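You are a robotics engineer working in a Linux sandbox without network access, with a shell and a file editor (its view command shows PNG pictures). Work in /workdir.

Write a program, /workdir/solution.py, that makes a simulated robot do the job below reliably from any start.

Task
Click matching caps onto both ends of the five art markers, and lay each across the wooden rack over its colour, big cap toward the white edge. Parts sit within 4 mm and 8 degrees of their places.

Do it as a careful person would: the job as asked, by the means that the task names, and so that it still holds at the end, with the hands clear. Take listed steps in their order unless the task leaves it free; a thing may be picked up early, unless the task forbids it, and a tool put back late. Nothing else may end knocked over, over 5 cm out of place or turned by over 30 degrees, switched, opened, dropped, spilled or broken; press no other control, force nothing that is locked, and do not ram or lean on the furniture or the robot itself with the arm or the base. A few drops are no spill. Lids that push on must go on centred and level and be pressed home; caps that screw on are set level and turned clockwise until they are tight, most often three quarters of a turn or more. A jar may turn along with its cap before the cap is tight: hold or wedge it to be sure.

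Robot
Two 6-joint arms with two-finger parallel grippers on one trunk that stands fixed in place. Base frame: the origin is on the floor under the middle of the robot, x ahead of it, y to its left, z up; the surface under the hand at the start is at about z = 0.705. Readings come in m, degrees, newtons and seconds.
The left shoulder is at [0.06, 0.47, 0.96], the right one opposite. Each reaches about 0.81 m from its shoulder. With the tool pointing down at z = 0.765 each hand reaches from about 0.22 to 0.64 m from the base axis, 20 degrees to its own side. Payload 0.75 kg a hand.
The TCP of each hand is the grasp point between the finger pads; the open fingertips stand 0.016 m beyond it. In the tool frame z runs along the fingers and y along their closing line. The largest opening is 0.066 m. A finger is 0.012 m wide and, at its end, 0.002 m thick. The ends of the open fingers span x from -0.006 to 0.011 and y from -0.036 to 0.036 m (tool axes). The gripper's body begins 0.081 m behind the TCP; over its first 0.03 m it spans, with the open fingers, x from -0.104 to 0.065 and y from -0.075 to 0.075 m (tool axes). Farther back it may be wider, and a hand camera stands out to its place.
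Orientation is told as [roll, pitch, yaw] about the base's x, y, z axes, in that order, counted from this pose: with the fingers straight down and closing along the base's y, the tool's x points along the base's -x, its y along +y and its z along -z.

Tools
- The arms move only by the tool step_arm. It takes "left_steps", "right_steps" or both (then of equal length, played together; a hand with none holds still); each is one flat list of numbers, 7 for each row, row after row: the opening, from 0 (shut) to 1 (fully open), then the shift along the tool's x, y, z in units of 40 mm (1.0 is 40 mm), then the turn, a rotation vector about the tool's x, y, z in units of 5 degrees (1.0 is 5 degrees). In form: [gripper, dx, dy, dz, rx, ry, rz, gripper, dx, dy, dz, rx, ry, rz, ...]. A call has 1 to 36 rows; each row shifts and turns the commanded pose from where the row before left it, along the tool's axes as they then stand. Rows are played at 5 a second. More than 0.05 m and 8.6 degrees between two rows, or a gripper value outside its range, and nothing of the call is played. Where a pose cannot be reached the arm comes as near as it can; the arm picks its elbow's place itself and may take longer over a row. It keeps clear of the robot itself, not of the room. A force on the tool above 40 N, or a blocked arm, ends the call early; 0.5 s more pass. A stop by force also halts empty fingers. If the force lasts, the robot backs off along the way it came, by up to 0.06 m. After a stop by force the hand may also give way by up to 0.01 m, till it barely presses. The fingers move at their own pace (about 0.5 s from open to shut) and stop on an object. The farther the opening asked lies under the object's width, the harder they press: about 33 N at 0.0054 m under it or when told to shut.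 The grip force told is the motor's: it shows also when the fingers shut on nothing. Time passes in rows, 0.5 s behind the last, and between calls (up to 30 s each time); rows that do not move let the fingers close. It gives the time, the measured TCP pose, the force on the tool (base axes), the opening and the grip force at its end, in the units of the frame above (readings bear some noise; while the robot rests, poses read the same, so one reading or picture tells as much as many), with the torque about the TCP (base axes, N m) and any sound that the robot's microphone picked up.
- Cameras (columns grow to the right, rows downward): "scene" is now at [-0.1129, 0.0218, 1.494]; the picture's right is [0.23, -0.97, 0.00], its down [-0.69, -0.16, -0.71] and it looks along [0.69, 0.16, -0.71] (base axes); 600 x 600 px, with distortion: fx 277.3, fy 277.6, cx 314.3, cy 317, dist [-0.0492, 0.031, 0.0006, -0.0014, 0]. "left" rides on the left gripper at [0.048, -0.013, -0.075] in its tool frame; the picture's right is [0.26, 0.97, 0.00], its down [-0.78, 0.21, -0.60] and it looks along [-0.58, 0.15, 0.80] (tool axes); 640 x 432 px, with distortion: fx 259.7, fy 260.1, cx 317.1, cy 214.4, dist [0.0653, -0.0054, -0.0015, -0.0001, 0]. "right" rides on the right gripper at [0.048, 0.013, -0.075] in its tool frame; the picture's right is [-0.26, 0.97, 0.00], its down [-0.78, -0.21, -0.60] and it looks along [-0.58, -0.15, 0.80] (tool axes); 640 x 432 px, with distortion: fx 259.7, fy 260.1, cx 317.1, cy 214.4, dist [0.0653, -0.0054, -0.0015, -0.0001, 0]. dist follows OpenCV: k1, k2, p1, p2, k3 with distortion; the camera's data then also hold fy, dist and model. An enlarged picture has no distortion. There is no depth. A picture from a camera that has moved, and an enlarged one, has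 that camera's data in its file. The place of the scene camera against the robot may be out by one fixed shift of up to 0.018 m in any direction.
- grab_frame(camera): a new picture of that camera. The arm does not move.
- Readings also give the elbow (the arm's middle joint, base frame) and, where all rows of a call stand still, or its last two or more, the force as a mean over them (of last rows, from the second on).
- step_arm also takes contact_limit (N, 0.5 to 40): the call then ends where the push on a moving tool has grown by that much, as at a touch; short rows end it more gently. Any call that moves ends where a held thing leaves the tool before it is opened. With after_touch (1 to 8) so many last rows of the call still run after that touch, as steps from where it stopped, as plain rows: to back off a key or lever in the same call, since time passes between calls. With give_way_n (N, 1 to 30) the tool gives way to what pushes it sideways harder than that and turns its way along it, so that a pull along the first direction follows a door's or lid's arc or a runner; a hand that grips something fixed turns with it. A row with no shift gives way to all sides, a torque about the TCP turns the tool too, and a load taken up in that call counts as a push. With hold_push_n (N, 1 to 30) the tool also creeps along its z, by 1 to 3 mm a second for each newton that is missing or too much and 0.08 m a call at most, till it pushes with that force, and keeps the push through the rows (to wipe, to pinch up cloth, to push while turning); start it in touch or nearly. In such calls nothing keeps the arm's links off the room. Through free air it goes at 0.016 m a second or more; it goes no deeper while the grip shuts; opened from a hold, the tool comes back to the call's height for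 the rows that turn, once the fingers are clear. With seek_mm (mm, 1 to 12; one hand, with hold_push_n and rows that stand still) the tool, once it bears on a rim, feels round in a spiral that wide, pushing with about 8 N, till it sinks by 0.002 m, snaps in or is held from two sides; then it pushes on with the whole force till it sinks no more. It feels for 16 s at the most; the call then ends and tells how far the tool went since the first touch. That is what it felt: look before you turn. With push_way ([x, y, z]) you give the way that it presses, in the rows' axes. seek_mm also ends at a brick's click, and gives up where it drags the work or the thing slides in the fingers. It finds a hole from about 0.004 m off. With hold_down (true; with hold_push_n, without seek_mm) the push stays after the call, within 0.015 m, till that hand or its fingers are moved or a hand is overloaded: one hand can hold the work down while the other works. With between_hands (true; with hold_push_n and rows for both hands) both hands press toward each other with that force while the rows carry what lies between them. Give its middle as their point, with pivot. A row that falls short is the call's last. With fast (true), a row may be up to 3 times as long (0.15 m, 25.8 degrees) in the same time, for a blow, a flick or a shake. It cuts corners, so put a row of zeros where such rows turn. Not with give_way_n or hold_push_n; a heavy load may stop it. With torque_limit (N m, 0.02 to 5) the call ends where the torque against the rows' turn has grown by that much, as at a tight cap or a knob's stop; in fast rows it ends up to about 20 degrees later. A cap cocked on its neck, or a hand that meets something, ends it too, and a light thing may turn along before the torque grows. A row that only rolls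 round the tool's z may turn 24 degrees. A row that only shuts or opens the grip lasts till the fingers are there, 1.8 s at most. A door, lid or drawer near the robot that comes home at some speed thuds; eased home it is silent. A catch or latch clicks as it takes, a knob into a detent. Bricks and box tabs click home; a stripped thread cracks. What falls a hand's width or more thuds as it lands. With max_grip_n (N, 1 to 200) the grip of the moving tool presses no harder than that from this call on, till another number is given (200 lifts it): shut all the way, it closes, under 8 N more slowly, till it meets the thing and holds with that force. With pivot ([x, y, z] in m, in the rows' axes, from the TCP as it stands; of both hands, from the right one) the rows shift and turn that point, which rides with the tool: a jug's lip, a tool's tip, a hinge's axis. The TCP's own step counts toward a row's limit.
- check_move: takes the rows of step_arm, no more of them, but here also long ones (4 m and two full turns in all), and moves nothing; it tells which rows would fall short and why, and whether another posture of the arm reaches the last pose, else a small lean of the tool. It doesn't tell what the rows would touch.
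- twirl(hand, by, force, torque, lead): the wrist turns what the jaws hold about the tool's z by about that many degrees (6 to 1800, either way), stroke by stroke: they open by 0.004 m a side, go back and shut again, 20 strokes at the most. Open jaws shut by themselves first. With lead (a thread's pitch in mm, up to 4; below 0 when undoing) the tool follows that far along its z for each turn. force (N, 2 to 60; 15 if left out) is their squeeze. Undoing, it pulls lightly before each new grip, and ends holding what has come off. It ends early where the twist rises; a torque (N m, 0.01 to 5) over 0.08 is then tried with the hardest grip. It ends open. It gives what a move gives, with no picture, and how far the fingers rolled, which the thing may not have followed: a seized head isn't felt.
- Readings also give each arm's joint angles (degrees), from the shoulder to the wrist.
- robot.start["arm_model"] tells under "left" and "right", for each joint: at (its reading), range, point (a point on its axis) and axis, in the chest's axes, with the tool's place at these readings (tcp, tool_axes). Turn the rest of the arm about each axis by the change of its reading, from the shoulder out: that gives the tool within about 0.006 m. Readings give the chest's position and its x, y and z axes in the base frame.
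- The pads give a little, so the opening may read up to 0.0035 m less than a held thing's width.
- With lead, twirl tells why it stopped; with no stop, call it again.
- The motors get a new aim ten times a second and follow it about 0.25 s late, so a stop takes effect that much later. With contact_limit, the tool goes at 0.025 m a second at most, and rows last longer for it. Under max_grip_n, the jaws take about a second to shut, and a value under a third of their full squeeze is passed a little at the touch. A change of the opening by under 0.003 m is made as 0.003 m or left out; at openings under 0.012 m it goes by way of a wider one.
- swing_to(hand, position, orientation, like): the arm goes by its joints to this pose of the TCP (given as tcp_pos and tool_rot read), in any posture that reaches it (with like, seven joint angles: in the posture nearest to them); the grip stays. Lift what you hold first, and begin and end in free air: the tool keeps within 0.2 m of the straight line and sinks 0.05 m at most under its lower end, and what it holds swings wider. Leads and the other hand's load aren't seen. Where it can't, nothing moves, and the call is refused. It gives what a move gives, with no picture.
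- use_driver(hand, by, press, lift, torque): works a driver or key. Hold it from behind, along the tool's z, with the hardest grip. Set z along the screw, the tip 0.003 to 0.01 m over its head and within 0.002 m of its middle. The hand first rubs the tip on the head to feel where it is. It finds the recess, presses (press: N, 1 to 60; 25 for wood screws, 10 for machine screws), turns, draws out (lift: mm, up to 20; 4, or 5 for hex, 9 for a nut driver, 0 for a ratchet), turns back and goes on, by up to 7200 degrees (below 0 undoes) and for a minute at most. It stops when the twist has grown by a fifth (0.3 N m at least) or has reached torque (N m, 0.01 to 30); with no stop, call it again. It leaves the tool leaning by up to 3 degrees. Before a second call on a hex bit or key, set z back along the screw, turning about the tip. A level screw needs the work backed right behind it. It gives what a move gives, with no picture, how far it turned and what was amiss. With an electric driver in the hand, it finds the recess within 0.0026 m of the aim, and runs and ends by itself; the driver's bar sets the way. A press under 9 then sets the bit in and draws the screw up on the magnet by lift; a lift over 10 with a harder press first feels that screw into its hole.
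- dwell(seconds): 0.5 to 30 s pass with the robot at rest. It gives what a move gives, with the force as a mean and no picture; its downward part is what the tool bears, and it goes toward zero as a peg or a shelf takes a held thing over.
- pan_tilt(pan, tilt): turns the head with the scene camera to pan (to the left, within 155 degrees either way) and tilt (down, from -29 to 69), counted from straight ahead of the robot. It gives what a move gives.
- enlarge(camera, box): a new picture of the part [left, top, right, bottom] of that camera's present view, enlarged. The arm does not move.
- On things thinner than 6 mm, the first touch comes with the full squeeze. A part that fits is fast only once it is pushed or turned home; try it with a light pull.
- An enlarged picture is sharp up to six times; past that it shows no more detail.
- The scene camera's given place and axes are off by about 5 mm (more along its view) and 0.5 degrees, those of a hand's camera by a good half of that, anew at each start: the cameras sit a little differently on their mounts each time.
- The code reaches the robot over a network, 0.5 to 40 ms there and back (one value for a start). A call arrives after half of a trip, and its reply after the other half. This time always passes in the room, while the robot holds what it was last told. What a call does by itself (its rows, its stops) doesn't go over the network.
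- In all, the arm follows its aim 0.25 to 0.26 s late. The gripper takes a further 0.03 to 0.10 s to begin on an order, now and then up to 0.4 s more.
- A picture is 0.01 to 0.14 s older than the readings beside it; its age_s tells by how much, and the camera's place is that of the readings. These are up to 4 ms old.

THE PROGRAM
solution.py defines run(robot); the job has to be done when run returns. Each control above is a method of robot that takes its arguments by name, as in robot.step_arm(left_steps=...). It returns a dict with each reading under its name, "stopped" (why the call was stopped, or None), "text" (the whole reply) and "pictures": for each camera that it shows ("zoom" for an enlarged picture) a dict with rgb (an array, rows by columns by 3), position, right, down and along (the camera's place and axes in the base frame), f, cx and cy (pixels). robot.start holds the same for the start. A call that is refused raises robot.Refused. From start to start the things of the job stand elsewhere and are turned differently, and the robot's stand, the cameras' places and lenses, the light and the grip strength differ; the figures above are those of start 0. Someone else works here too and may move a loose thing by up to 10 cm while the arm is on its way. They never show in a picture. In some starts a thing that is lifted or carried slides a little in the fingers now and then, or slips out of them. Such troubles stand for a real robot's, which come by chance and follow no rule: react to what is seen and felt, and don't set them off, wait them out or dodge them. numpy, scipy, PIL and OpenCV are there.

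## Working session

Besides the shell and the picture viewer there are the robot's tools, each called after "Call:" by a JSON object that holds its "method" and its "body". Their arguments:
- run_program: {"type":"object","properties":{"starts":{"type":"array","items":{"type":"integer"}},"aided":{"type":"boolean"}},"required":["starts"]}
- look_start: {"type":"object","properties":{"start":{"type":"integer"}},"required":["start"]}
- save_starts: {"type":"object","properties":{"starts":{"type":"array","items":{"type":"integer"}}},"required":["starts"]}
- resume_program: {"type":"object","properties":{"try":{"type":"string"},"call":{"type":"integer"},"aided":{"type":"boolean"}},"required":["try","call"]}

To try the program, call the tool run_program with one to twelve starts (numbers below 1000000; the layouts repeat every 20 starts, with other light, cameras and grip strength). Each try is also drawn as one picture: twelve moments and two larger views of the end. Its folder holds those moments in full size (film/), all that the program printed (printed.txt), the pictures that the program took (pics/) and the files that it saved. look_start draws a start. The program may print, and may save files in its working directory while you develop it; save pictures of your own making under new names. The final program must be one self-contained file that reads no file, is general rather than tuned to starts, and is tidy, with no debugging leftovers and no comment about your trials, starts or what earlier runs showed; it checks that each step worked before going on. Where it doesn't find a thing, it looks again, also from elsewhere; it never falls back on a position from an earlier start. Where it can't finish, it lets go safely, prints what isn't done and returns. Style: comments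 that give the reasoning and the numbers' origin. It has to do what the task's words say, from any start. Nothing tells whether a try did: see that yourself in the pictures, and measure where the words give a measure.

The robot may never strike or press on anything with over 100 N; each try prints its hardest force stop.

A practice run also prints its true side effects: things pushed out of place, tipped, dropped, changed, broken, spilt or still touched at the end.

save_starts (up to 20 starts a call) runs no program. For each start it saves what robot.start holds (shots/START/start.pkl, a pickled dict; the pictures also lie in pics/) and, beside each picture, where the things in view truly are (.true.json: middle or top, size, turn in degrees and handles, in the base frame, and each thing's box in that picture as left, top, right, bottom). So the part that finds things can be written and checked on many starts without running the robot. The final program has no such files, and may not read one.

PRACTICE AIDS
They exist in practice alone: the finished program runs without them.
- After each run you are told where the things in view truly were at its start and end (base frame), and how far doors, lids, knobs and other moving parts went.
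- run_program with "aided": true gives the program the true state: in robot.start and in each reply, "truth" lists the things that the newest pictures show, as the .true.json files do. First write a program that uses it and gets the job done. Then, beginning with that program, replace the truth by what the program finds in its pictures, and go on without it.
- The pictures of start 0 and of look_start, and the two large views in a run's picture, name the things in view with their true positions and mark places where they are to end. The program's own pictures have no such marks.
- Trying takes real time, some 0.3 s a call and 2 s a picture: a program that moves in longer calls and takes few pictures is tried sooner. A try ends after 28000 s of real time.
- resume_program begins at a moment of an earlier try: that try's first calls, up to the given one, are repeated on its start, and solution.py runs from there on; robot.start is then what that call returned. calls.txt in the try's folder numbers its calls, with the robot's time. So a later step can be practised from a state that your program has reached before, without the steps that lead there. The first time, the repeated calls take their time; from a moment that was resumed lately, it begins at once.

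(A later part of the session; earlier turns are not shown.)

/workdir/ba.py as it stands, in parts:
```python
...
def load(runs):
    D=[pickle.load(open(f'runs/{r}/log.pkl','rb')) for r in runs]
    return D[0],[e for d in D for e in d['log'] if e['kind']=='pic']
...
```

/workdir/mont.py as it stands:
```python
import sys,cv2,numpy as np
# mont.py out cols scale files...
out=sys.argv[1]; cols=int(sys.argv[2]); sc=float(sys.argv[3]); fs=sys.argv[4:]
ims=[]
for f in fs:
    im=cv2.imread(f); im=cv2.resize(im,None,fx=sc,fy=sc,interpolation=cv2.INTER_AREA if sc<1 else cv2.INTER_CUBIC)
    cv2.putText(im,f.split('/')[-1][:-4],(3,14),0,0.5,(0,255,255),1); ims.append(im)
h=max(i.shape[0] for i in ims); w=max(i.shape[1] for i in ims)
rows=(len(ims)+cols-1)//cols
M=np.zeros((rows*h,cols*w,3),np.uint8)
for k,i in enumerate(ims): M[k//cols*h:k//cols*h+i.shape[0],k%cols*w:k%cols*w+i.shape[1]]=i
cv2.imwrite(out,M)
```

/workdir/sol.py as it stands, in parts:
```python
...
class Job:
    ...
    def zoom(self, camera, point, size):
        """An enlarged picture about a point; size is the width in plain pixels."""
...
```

Call:
{"method": "run_program", "body": {"starts": [0,1,2,3,4,5,6,7,8,9], "aided": true}}

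```text
start 0: the program ran to its end; ended at 33 s after 16 calls; force stops 0; side effects: none; picture: runs/016_start0/film.png
truly, at the start (base frame, m): wooden marker rack middle [0.455, 0.094, 0.726], turned 7.0 degrees; red art marker middle [0.472, 0.295, 0.721], turned 92.0 degrees; yellow art marker middle [0.381, 0.29, 0.721], turned 101.0 degrees; green art marker middle [0.32, 0.275, 0.721], turned 93.0 degrees; blue art marker middle [0.529, 0.28, 0.721], turned 99.0 degrees; purple art marker middle [0.427, 0.27, 0.721], turned 97.0 degrees; big red art marker cap middle [0.42, -0.083, 0.722], turned 101.0 degrees; small red art marker cap middle [0.36, -0.191, 0.721], turned 105.0 degrees; big yellow art marker cap middle [0.314, -0.088, 0.722], turned 90.0 degrees; small yellow art marker cap middle [0.518, -0.195, 0.721], turned 82.0 degrees; big green art marker cap middle [0.523, -0.088, 0.722], turned 105.0 degrees; small green art marker cap middle [0.417, -0.2, 0.721], turned 86.0 degrees; big blue art marker cap middle [0.372, -0.102, 0.722], turned 111.0 degrees; small blue art marker cap middle [0.463, -0.185, 0.721], turned 100.0 degrees; big purple art marker cap middle [0.465, -0.098, 0.722], turned 86.0 degrees; small purple art marker cap middle [0.316, -0.197, 0.721], turned 90.0 degrees
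truly, at the end (base frame, m): wooden marker rack middle [0.455, 0.094, 0.726], turned 7.0 degrees; red art marker middle [0.472, 0.295, 0.721], turned 92.0 degrees; yellow art marker middle [0.381, 0.29, 0.721], turned 101.0 degrees; green art marker middle [0.32, 0.275, 0.721], turned 93.0 degrees; blue art marker middle [0.529, 0.28, 0.721], turned 99.0 degrees; purple art marker middle [0.427, 0.27, 0.721], turned 97.0 degrees; big red art marker cap middle [0.42, -0.083, 0.722], turned 101.0 degrees; small red art marker cap middle [0.36, -0.191, 0.721], turned 105.0 degrees; big yellow art marker cap middle [0.314, -0.088, 0.722], turned 90.0 degrees; small yellow art marker cap middle [0.518, -0.195, 0.721], turned 82.0 degrees; big green art marker cap middle [0.523, -0.088, 0.722], turned 105.0 degrees; small green art marker cap middle [0.417, -0.2, 0.721], turned 86.0 degrees; big blue art marker cap middle [0.372, -0.102, 0.722], turned 111.0 degrees; small blue art marker cap middle [0.463, -0.185, 0.721], turned 100.0 degrees; big purple art marker cap middle [0.465, -0.098, 0.722], turned 86.0 degrees; small purple art marker cap middle [0.316, -0.197, 0.721], turned 90.0 degrees

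start 1: the program ran to its end; ended at 33 s after 16 calls; force stops 0; side effects: none; picture: runs/016_start1/film.png
truly, at the start (base frame, m): wooden marker rack middle [0.544, 0.035, 0.726], turned 7.0 degrees; red art marker middle [0.527, 0.222, 0.721], turned 97.0 degrees; yellow art marker middle [0.437, 0.218, 0.721], turned 106.0 degrees; green art marker middle [0.375, 0.203, 0.721], turned 98.0 degrees; blue art marker middle [0.585, 0.207, 0.721], turned 104.0 degrees; purple art marker middle [0.482, 0.198, 0.721], turned 102.0 degrees; big red art marker cap middle [0.473, -0.155, 0.722], turned 107.0 degrees; small red art marker cap middle [0.413, -0.262, 0.721], turned 105.0 degrees; big yellow art marker cap middle [0.367, -0.16, 0.722], turned 96.0 degrees; small yellow art marker cap middle [0.571, -0.268, 0.721], turned 82.0 degrees; big green art marker cap middle [0.576, -0.161, 0.722], turned 110.0 degrees; small green art marker cap middle [0.47, -0.272, 0.721], turned 86.0 degrees; big blue art marker cap middle [0.425, -0.174, 0.722], turned 116.0 degrees; small blue art marker cap middle [0.516, -0.258, 0.721], turned 100.0 degrees; big purple art marker cap middle [0.518, -0.17, 0.722], turned 92.0 degrees; small purple art marker cap middle [0.369, -0.269, 0.721], turned 90.0 degrees
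truly, at the end (base frame, m): wooden marker rack middle [0.544, 0.035, 0.726], turned 7.0 degrees; red art marker middle [0.527, 0.222, 0.721], turned 97.0 degrees; yellow art marker middle [0.437, 0.218, 0.721], turned 106.0 degrees; green art marker middle [0.375, 0.203, 0.721], turned 98.0 degrees; blue art marker middle [0.585, 0.207, 0.721], turned 104.0 degrees; purple art marker middle [0.482, 0.198, 0.721], turned 102.0 degrees; big red art marker cap middle [0.473, -0.155, 0.722], turned 107.0 degrees; small red art marker cap middle [0.413, -0.262, 0.721], turned 105.0 degrees; big yellow art marker cap middle [0.367, -0.16, 0.722], turned 96.0 degrees; small yellow art marker cap middle [0.571, -0.268, 0.721], turned 82.0 degrees; big green art marker cap middle [0.576, -0.161, 0.722], turned 110.0 degrees; small green art marker cap middle [0.47, -0.272, 0.721], turned 86.0 degrees; big blue art marker cap middle [0.425, -0.174, 0.722], turned 116.0 degrees; small blue art marker cap middle [0.516, -0.258, 0.721], turned 100.0 degrees; big purple art marker cap middle [0.518, -0.17, 0.722], turned 92.0 degrees; small purple art marker cap middle [0.369, -0.269, 0.721], turned 90.0 degrees

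start 2: the program ran to its end; ended at 35 s after 16 calls; force stops 0; side effects: none; picture: runs/016_start2/film.png
truly, at the start (base frame, m): wooden marker rack middle [0.545, 0.159, 0.726], turned -4.0 degrees; red art marker middle [0.472, 0.345, 0.721], turned 104.0 degrees; yellow art marker middle [0.381, 0.34, 0.721], turned 113.0 degrees; green art marker middle [0.32, 0.325, 0.721], turned 105.0 degrees; blue art marker middle [0.529, 0.33, 0.721], turned 111.0 degrees; purple art marker middle [0.427, 0.32, 0.721], turned 109.0 degrees; big red art marker cap middle [0.42, -0.033, 0.722], turned 116.0 degrees; small red art marker cap middle [0.36, -0.141, 0.721], turned 107.0 degrees; big yellow art marker cap middle [0.314, -0.038, 0.722], turned 106.0 degrees; small yellow art marker cap middle [0.518, -0.145, 0.721], turned 83.0 degrees; big green art marker cap middle [0.523, -0.038, 0.722], turned 118.0 degrees; small green art marker cap middle [0.417, -0.15, 0.721], turned 88.0 degrees; big blue art marker cap middle [0.372, -0.052, 0.722], turned 124.0 degrees; small blue art marker cap middle [0.463, -0.135, 0.721], turned 102.0 degrees; big purple art marker cap middle [0.465, -0.048, 0.722], turned 102.0 degrees; small purple art marker cap middle [0.316, -0.147, 0.721], turned 92.0 degrees
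truly, at the end (base frame, m): wooden marker rack middle [0.545, 0.159, 0.726], turned -4.0 degrees; red art marker middle [0.472, 0.345, 0.721], turned 104.0 degrees; yellow art marker middle [0.381, 0.34, 0.721], turned 113.0 degrees; green art marker middle [0.32, 0.325, 0.721], turned 105.0 degrees; blue art marker middle [0.529, 0.33, 0.721], turned 111.0 degrees; purple art marker middle [0.427, 0.32, 0.721], turned 109.0 degrees; big red art marker cap middle [0.42, -0.033, 0.722], turned 116.0 degrees; small red art marker cap middle [0.36, -0.141, 0.721], turned 107.0 degrees; big yellow art marker cap middle [0.314, -0.038, 0.722], turned 106.0 degrees; small yellow art marker cap middle [0.518, -0.145, 0.721], turned 83.0 degrees; big green art marker cap middle [0.523, -0.038, 0.722], turned 118.0 degrees; small green art marker cap middle [0.417, -0.15, 0.721], turned 88.0 degrees; big blue art marker cap middle [0.372, -0.052, 0.722], turned 124.0 degrees; small blue art marker cap middle [0.463, -0.135, 0.721], turned 102.0 degrees; big purple art marker cap middle [0.465, -0.048, 0.722], turned 102.0 degrees; small purple art marker cap middle [0.316, -0.147, 0.721], turned 92.0 degrees

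start 3: the program ran to its end; ended at 33 s after 16 calls; force stops 0; side effects: none; picture: runs/016_start3/film.png
truly, at the start (base frame, m): wooden marker rack middle [0.33, 0.159, 0.726], turned 23.0 degrees; red art marker middle [0.473, 0.365, 0.721], turned 74.0 degrees; yellow art marker middle [0.383, 0.362, 0.721], turned 83.0 degrees; green art marker middle [0.321, 0.347, 0.721], turned 75.0 degrees; blue art marker middle [0.531, 0.35, 0.721], turned 81.0 degrees; purple art marker middle [0.428, 0.341, 0.721], turned 79.0 degrees; big red art marker cap middle [0.417, -0.012, 0.722], turned 79.0 degrees; small red art marker cap middle [0.356, -0.119, 0.721], turned 103.0 degrees; big yellow art marker cap middle [0.311, -0.016, 0.722], turned 69.0 degrees; small yellow art marker cap middle [0.514, -0.125, 0.721], turned 80.0 degrees; big green art marker cap middle [0.52, -0.018, 0.722], turned 82.0 degrees; small green art marker cap middle [0.413, -0.129, 0.721], turned 84.0 degrees; big blue art marker cap middle [0.369, -0.031, 0.722], turned 89.0 degrees; small blue art marker cap middle [0.46, -0.115, 0.721], turned 98.0 degrees; big purple art marker cap middle [0.462, -0.027, 0.722], turned 65.0 degrees; small purple art marker cap middle [0.312, -0.125, 0.721], turned 88.0 degrees
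truly, at the end (base frame, m): wooden marker rack middle [0.33, 0.159, 0.726], turned 23.0 degrees; red art marker middle [0.473, 0.365, 0.721], turned 74.0 degrees; yellow art marker middle [0.383, 0.362, 0.721], turned 83.0 degrees; green art marker middle [0.321, 0.347, 0.721], turned 75.0 degrees; blue art marker middle [0.531, 0.35, 0.721], turned 81.0 degrees; purple art marker middle [0.428, 0.341, 0.721], turned 79.0 degrees; big red art marker cap middle [0.417, -0.012, 0.722], turned 79.0 degrees; small red art marker cap middle [0.356, -0.119, 0.721], turned 103.0 degrees; big yellow art marker cap middle [0.311, -0.016, 0.722], turned 69.0 degrees; small yellow art marker cap middle [0.514, -0.125, 0.721], turned 80.0 degrees; big green art marker cap middle [0.52, -0.018, 0.722], turned 82.0 degrees; small green art marker cap middle [0.413, -0.129, 0.721], turned 84.0 degrees; big blue art marker cap middle [0.369, -0.031, 0.722], turned 89.0 degrees; small blue art marker cap middle [0.46, -0.115, 0.721], turned 98.0 degrees; big purple art marker cap middle [0.462, -0.027, 0.722], turned 65.0 degrees; small purple art marker cap middle [0.312, -0.125, 0.721], turned 88.0 degrees

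start 4: the program ran to its end; ended at 33 s after 16 calls; force stops 0; side effects: none; picture: runs/016_start4/film.png
truly, at the start (base frame, m): wooden marker rack middle [0.491, 0.025, 0.726], turned 84.0 degrees; red art marker middle [0.52, 0.266, 0.721], turned 90.0 degrees; yellow art marker middle [0.429, 0.262, 0.721], turned 100.0 degrees; green art marker middle [0.368, 0.247, 0.721], turned 91.0 degrees; blue art marker middle [0.577, 0.251, 0.721], turned 98.0 degrees; purple art marker middle [0.475, 0.241, 0.721], turned 96.0 degrees; big red art marker cap middle [0.466, -0.111, 0.722], turned 99.0 degrees; small red art marker cap middle [0.406, -0.219, 0.721], turned 105.0 degrees; big yellow art marker cap middle [0.36, -0.116, 0.722], turned 88.0 degrees; small yellow art marker cap middle [0.564, -0.224, 0.721], turned 82.0 degrees; big green art marker cap middle [0.569, -0.117, 0.722], turned 103.0 degrees; small green art marker cap middle [0.463, -0.229, 0.721], turned 86.0 degrees; big blue art marker cap middle [0.418, -0.131, 0.722], turned 109.0 degrees; small blue art marker cap middle [0.509, -0.214, 0.721], turned 100.0 degrees; big purple art marker cap middle [0.511, -0.126, 0.722], turned 84.0 degrees; small purple art marker cap middle [0.362, -0.225, 0.721], turned 90.0 degrees
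truly, at the end (base frame, m): wooden marker rack middle [0.491, 0.025, 0.726], turned 84.0 degrees; red art marker middle [0.52, 0.266, 0.721], turned 90.0 degrees; yellow art marker middle [0.429, 0.262, 0.721], turned 100.0 degrees; green art marker middle [0.368, 0.247, 0.721], turned 91.0 degrees; blue art marker middle [0.577, 0.251, 0.721], turned 98.0 degrees; purple art marker middle [0.475, 0.241, 0.721], turned 96.0 degrees; big red art marker cap middle [0.466, -0.111, 0.722], turned 99.0 degrees; small red art marker cap middle [0.406, -0.219, 0.721], turned 105.0 degrees; big yellow art marker cap middle [0.36, -0.116, 0.722], turned 88.0 degrees; small yellow art marker cap middle [0.564, -0.224, 0.721], turned 82.0 degrees; big green art marker cap middle [0.569, -0.117, 0.722], turned 103.0 degrees; small green art marker cap middle [0.463, -0.229, 0.721], turned 86.0 degrees; big blue art marker cap middle [0.418, -0.131, 0.722], turned 109.0 degrees; small blue art marker cap middle [0.509, -0.214, 0.721], turned 100.0 degrees; big purple art marker cap middle [0.511, -0.126, 0.722], turned 84.0 degrees; small purple art marker cap middle [0.362, -0.225, 0.721], turned 90.0 degrees

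start 5: the program ran to its end; ended at 34 s after 16 calls; force stops 0; side effects: none; picture: runs/016_start5/film.png
truly, at the start (base frame, m): wooden marker rack middle [0.564, 0.073, 0.727], turned -74.0 degrees; red art marker middle [0.472, 0.345, 0.721], turned 92.0 degrees; yellow art marker middle [0.381, 0.34, 0.721], turned 101.0 degrees; green art marker middle [0.32, 0.325, 0.721], turned 93.0 degrees; blue art marker middle [0.529, 0.33, 0.721], turned 99.0 degrees; purple art marker middle [0.427, 0.32, 0.721], turned 97.0 degrees; big red art marker cap middle [0.42, -0.033, 0.722], turned 101.0 degrees; small red art marker cap middle [0.36, -0.141, 0.721], turned 105.0 degrees; big yellow art marker cap middle [0.314, -0.038, 0.722], turned 90.0 degrees; small yellow art marker cap middle [0.518, -0.145, 0.721], turned 82.0 degrees; big green art marker cap middle [0.522, -0.038, 0.722], turned 104.0 degrees; small green art marker cap middle [0.417, -0.15, 0.721], turned 86.0 degrees; big blue art marker cap middle [0.372, -0.053, 0.722], turned 110.0 degrees; small blue art marker cap middle [0.463, -0.135, 0.721], turned 100.0 degrees; big purple art marker cap middle [0.465, -0.048, 0.722], turned 86.0 degrees; small purple art marker cap middle [0.316, -0.147, 0.721], turned 90.0 degrees
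truly, at the end (base frame, m): wooden marker rack middle [0.564, 0.073, 0.727], turned -74.0 degrees; red art marker middle [0.472, 0.345, 0.721], turned 92.0 degrees; yellow art marker middle [0.381, 0.34, 0.721], turned 101.0 degrees; green art marker middle [0.32, 0.325, 0.721], turned 93.0 degrees; blue art marker middle [0.529, 0.33, 0.721], turned 99.0 degrees; purple art marker middle [0.427, 0.32, 0.721], turned 97.0 degrees; big red art marker cap middle [0.42, -0.033, 0.722], turned 101.0 degrees; small red art marker cap middle [0.36, -0.141, 0.721], turned 105.0 degrees; big yellow art marker cap middle [0.314, -0.038, 0.722], turned 90.0 degrees; small yellow art marker cap middle [0.518, -0.145, 0.721], turned 82.0 degrees; big green art marker cap middle [0.522, -0.038, 0.722], turned 104.0 degrees; small green art marker cap middle [0.417, -0.15, 0.721], turned 86.0 degrees; big blue art marker cap middle [0.372, -0.053, 0.722], turned 110.0 degrees; small blue art marker cap middle [0.463, -0.135, 0.721], turned 100.0 degrees; big purple art marker cap middle [0.465, -0.048, 0.722], turned 86.0 degrees; small purple art marker cap middle [0.316, -0.147, 0.721], turned 90.0 degrees

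start 6: the program ran to its end; ended at 33 s after 16 calls; force stops 0; side effects: none; picture: runs/016_start6/film.png
truly, at the start (base frame, m): wooden marker rack middle [0.504, 0.038, 0.726], turned 96.0 degrees; red art marker middle [0.422, 0.295, 0.721], turned 90.0 degrees; yellow art marker middle [0.331, 0.29, 0.721], turned 100.0 degrees; green art marker middle [0.27, 0.275, 0.721], turned 91.0 degrees; blue art marker middle [0.479, 0.28, 0.721], turned 97.0 degrees; purple art marker middle [0.377, 0.27, 0.721], turned 95.0 degrees; big red art marker cap middle [0.37, -0.083, 0.722], turned 99.0 degrees; small red art marker cap middle [0.31, -0.191, 0.721], turned 105.0 degrees; big yellow art marker cap middle [0.264, -0.088, 0.722], turned 88.0 degrees; small yellow art marker cap middle [0.468, -0.195, 0.721], turned 82.0 degrees; big green art marker cap middle [0.473, -0.088, 0.722], turned 102.0 degrees; small green art marker cap middle [0.367, -0.2, 0.721], turned 86.0 degrees; big blue art marker cap middle [0.322, -0.102, 0.722], turned 109.0 degrees; small blue art marker cap middle [0.413, -0.185, 0.721], turned 100.0 degrees; big purple art marker cap middle [0.415, -0.098, 0.722], turned 84.0 degrees; small purple art marker cap middle [0.266, -0.197, 0.721], turned 90.0 degrees
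truly, at the end (base frame, m): wooden marker rack middle [0.504, 0.038, 0.726], turned 96.0 degrees; red art marker middle [0.422, 0.295, 0.721], turned 90.0 degrees; yellow art marker middle [0.331, 0.29, 0.721], turned 100.0 degrees; green art marker middle [0.27, 0.275, 0.721], turned 91.0 degrees; blue art marker middle [0.479, 0.28, 0.721], turned 97.0 degrees; purple art marker middle [0.377, 0.27, 0.721], turned 95.0 degrees; big red art marker cap middle [0.37, -0.083, 0.722], turned 99.0 degrees; small red art marker cap middle [0.31, -0.191, 0.721], turned 105.0 degrees; big yellow art marker cap middle [0.264, -0.088, 0.722], turned 88.0 degrees; small yellow art marker cap middle [0.468, -0.195, 0.721], turned 82.0 degrees; big green art marker cap middle [0.473, -0.088, 0.722], turned 102.0 degrees; small green art marker cap middle [0.367, -0.2, 0.721], turned 86.0 degrees; big blue art marker cap middle [0.322, -0.102, 0.722], turned 109.0 degrees; small blue art marker cap middle [0.413, -0.185, 0.721], turned 100.0 degrees; big purple art marker cap middle [0.415, -0.098, 0.722], turned 84.0 degrees; small purple art marker cap middle [0.266, -0.197, 0.721], turned 90.0 degrees

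start 7: the program ran to its end; ended at 33 s after 16 calls; force stops 0; side effects: none; picture: runs/016_start7/film.png
truly, at the start (base frame, m): wooden marker rack middle [0.341, 0.086, 0.726], turned -162.0 degrees; red art marker middle [0.466, 0.318, 0.721], turned 78.0 degrees; yellow art marker middle [0.376, 0.312, 0.721], turned 87.0 degrees; green art marker middle [0.315, 0.296, 0.721], turned 79.0 degrees; blue art marker middle [0.524, 0.304, 0.721], turned 85.0 degrees; purple art marker middle [0.422, 0.292, 0.721], turned 83.0 degrees; big red art marker cap middle [0.419, -0.061, 0.722], turned 83.0 degrees; small red art marker cap middle [0.361, -0.169, 0.721], turned 105.0 degrees; big yellow art marker cap middle [0.313, -0.067, 0.722], turned 73.0 degrees; small yellow art marker cap middle [0.519, -0.172, 0.721], turned 81.0 degrees; big green art marker cap middle [0.522, -0.064, 0.722], turned 86.0 degrees; small green art marker cap middle [0.418, -0.178, 0.721], turned 85.0 degrees; big blue art marker cap middle [0.372, -0.081, 0.722], turned 93.0 degrees; small blue art marker cap middle [0.464, -0.163, 0.721], turned 100.0 degrees; big purple art marker cap middle [0.464, -0.075, 0.722], turned 69.0 degrees; small purple art marker cap middle [0.317, -0.176, 0.721], turned 89.0 degrees
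truly, at the end (base frame, m): wooden marker rack middle [0.341, 0.086, 0.726], turned -162.0 degrees; red art marker middle [0.466, 0.318, 0.721], turned 78.0 degrees; yellow art marker middle [0.376, 0.312, 0.721], turned 87.0 degrees; green art marker middle [0.315, 0.296, 0.721], turned 79.0 degrees; blue art marker middle [0.524, 0.304, 0.721], turned 85.0 degrees; purple art marker middle [0.422, 0.292, 0.721], turned 83.0 degrees; big red art marker cap middle [0.419, -0.061, 0.722], turned 83.0 degrees; small red art marker cap middle [0.361, -0.169, 0.721], turned 105.0 degrees; big yellow art marker cap middle [0.313, -0.067, 0.722], turned 73.0 degrees; small yellow art marker cap middle [0.519, -0.172, 0.721], turned 81.0 degrees; big green art marker cap middle [0.522, -0.064, 0.722], turned 86.0 degrees; small green art marker cap middle [0.418, -0.178, 0.721], turned 85.0 degrees; big blue art marker cap middle [0.372, -0.081, 0.722], turned 93.0 degrees; small blue art marker cap middle [0.464, -0.163, 0.721], turned 100.0 degrees; big purple art marker cap middle [0.464, -0.075, 0.722], turned 69.0 degrees; small purple art marker cap middle [0.317, -0.176, 0.721], turned 89.0 degrees

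start 8: the program ran to its end; ended at 34 s after 16 calls; force stops 0; side effects: none; picture: runs/016_start8/film.png
truly, at the start (base frame, m): wooden marker rack middle [0.523, 0.006, 0.726], turned -41.0 degrees; red art marker middle [0.472, 0.245, 0.721], turned 101.0 degrees; yellow art marker middle [0.381, 0.24, 0.721], turned 110.0 degrees; green art marker middle [0.32, 0.225, 0.721], turned 102.0 degrees; blue art marker middle [0.529, 0.23, 0.721], turned 108.0 degrees; purple art marker middle [0.427, 0.22, 0.721], turned 106.0 degrees; big red art marker cap middle [0.42, -0.133, 0.722], turned 112.0 degrees; small red art marker cap middle [0.36, -0.241, 0.721], turned 106.0 degrees; big yellow art marker cap middle [0.314, -0.138, 0.722], turned 102.0 degrees; small yellow art marker cap middle [0.518, -0.245, 0.721], turned 83.0 degrees; big green art marker cap middle [0.522, -0.138, 0.722], turned 115.0 degrees; small green art marker cap middle [0.417, -0.25, 0.721], turned 87.0 degrees; big blue art marker cap middle [0.372, -0.153, 0.722], turned 120.0 degrees; small blue art marker cap middle [0.463, -0.235, 0.721], turned 101.0 degrees; big purple art marker cap middle [0.465, -0.148, 0.722], turned 98.0 degrees; small purple art marker cap middle [0.316, -0.247, 0.721], turned 91.0 degrees
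truly, at the end (base frame, m): wooden marker rack middle [0.523, 0.006, 0.726], turned -41.0 degrees; red art marker middle [0.472, 0.245, 0.721], turned 101.0 degrees; yellow art marker middle [0.381, 0.24, 0.721], turned 110.0 degrees; green art marker middle [0.32, 0.225, 0.721], turned 102.0 degrees; blue art marker middle [0.529, 0.23, 0.721], turned 108.0 degrees; purple art marker middle [0.427, 0.22, 0.721], turned 106.0 degrees; big red art marker cap middle [0.42, -0.133, 0.722], turned 112.0 degrees; small red art marker cap middle [0.36, -0.241, 0.721], turned 106.0 degrees; big yellow art marker cap middle [0.314, -0.138, 0.722], turned 102.0 degrees; small yellow art marker cap middle [0.518, -0.245, 0.721], turned 83.0 degrees; big green art marker cap middle [0.522, -0.138, 0.722], turned 115.0 degrees; small green art marker cap middle [0.417, -0.25, 0.721], turned 87.0 degrees; big blue art marker cap middle [0.372, -0.153, 0.722], turned 120.0 degrees; small blue art marker cap middle [0.463, -0.235, 0.721], turned 101.0 degrees; big purple art marker cap middle [0.465, -0.148, 0.722], turned 98.0 degrees; small purple art marker cap middle [0.316, -0.247, 0.721], turned 91.0 degrees

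start 9: the program ran to its end; ended at 34 s after 16 calls; force stops 0; side effects: none; picture: runs/016_start9/film.png
truly, at the start (base frame, m): wooden marker rack middle [0.527, 0.07, 0.725], turned 78.0 degrees; red art marker middle [0.422, 0.245, 0.721], turned 106.0 degrees; yellow art marker middle [0.331, 0.24, 0.721], turned 115.0 degrees; green art marker middle [0.27, 0.225, 0.721], turned 107.0 degrees; blue art marker middle [0.479, 0.23, 0.721], turned 113.0 degrees; purple art marker middle [0.377, 0.22, 0.721], turned 111.0 degrees; big red art marker cap middle [0.37, -0.133, 0.722], turned 118.0 degrees; small red art marker cap middle [0.31, -0.241, 0.721], turned 107.0 degrees; big yellow art marker cap middle [0.264, -0.138, 0.722], turned 108.0 degrees; small yellow art marker cap middle [0.468, -0.245, 0.721], turned 84.0 degrees; big green art marker cap middle [0.472, -0.138, 0.722], turned 121.0 degrees; small green art marker cap middle [0.367, -0.25, 0.721], turned 88.0 degrees; big blue art marker cap middle [0.322, -0.153, 0.722], turned 126.0 degrees; small blue art marker cap middle [0.413, -0.235, 0.721], turned 102.0 degrees; big purple art marker cap middle [0.415, -0.148, 0.722], turned 104.0 degrees; small purple art marker cap middle [0.266, -0.247, 0.721], turned 92.0 degrees
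truly, at the end (base frame, m): wooden marker rack middle [0.527, 0.07, 0.725], turned 78.0 degrees; red art marker middle [0.422, 0.245, 0.721], turned 106.0 degrees; yellow art marker middle [0.331, 0.24, 0.721], turned 115.0 degrees; green art marker middle [0.27, 0.225, 0.721], turned 107.0 degrees; blue art marker middle [0.479, 0.23, 0.721], turned 113.0 degrees; purple art marker middle [0.377, 0.22, 0.721], turned 111.0 degrees; big red art marker cap middle [0.37, -0.133, 0.722], turned 118.0 degrees; small red art marker cap middle [0.31, -0.241, 0.721], turned 107.0 degrees; big yellow art marker cap middle [0.264, -0.138, 0.722], turned 108.0 degrees; small yellow art marker cap middle [0.468, -0.245, 0.721], turned 84.0 degrees; big green art marker cap middle [0.472, -0.138, 0.722], turned 121.0 degrees; small green art marker cap middle [0.367, -0.25, 0.721], turned 88.0 degrees; big blue art marker cap middle [0.322, -0.153, 0.722], turned 126.0 degrees; small blue art marker cap middle [0.413, -0.235, 0.721], turned 102.0 degrees; big purple art marker cap middle [0.415, -0.148, 0.722], turned 104.0 degrees; small purple art marker cap middle [0.266, -0.247, 0.721], turned 92.0 degrees
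```

```bash
cd /workdir && ls runs/016_start5/pics; python3 - <<'EOF'
import json,glob,cv2,numpy as np
rows=[]
for s in (5,9,6):
    fs=sorted(glob.glob(f'runs/016_start{s}/pics/*zoom.png'))
    for f in fs:
        p=json.load(open(f[:-4]+'.json')); print(s,p['f'],p['cx'],p['cy'],p['position'],cv2.imread(f).shape)
    rows.append(np.hstack([cv2.imread(f) for f in fs]))
cv2.imwrite('m.png',np.vstack(rows))
EOF
```

```text
000_left.json
000_left.png
000_right.json
000_right.png
000_scene.json
000_scene.png
004_scene.json
004_scene.png
005_zoom.json
005_zoom.png
006_zoom.json
006_zoom.png
007_zoom.json
007_zoom.png
010_left.json
010_left.png
011_right.json
011_right.png
015_right.json
015_right.png
019_right.json
019_right.png
5 1581.2 891.8 280.4 [-0.12, 0.0001, 1.4808] (600, 600, 3)
5 1601.6 296.0 280.0 [-0.12, 0.0001, 1.4808] (600, 600, 3)
5 1570.1 -297.1 280.4 [-0.12, 0.0001, 1.4808] (600, 600, 3)
9 1195.8 895.1 280.6 [-0.1198, 0.0, 1.4811] (600, 600, 3)
9 1216.0 300.9 280.1 [-0.1198, 0.0, 1.4811] (600, 600, 3)
9 1185.2 -290.7 280.8 [-0.1198, 0.0, 1.4811] (600, 600, 3)
6 1201.6 895.0 280.7 [-0.12, -0.0, 1.4809] (600, 600, 3)
6 1222.5 301.0 280.0 [-0.12, -0.0, 1.4809] (600, 600, 3)
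6 1191.4 -290.6 280.7 [-0.12, -0.0, 1.4809] (600, 600, 3)
```

View /workdir/m.png

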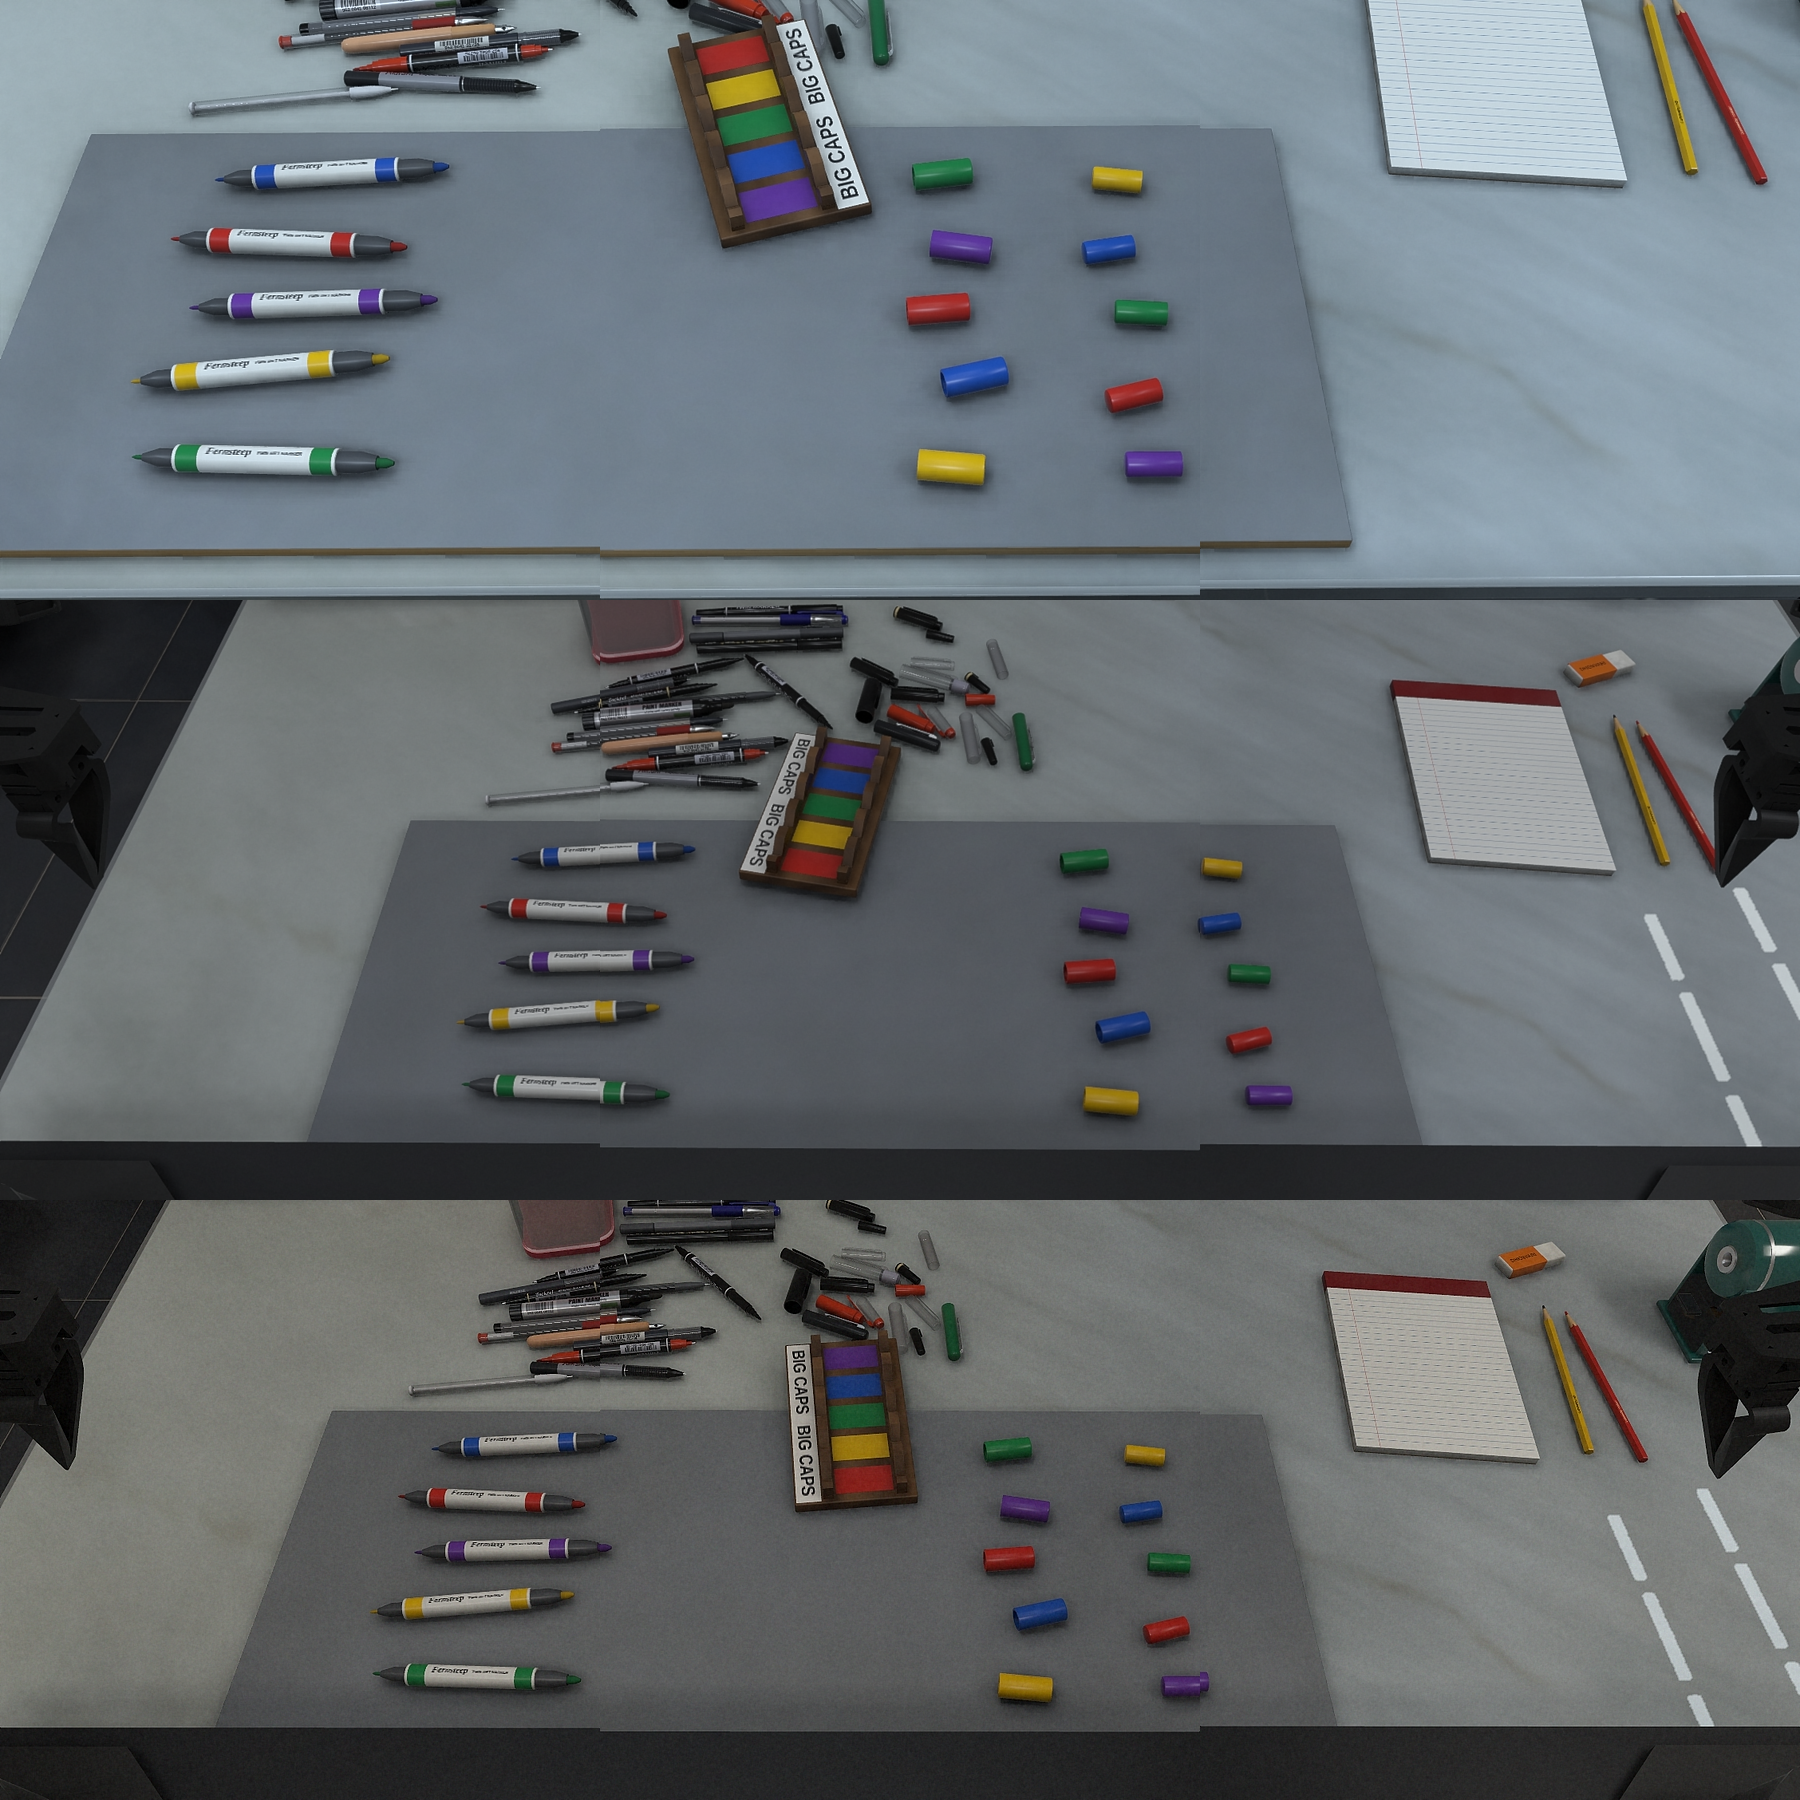

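```bash
cd /workdir && python3 mont.py m.png 4 0.7 runs/016_start5/pics/01[0-9]_*.png runs/016_start6/pics/01[0-9]_*.png
```

```text
(no output)
```

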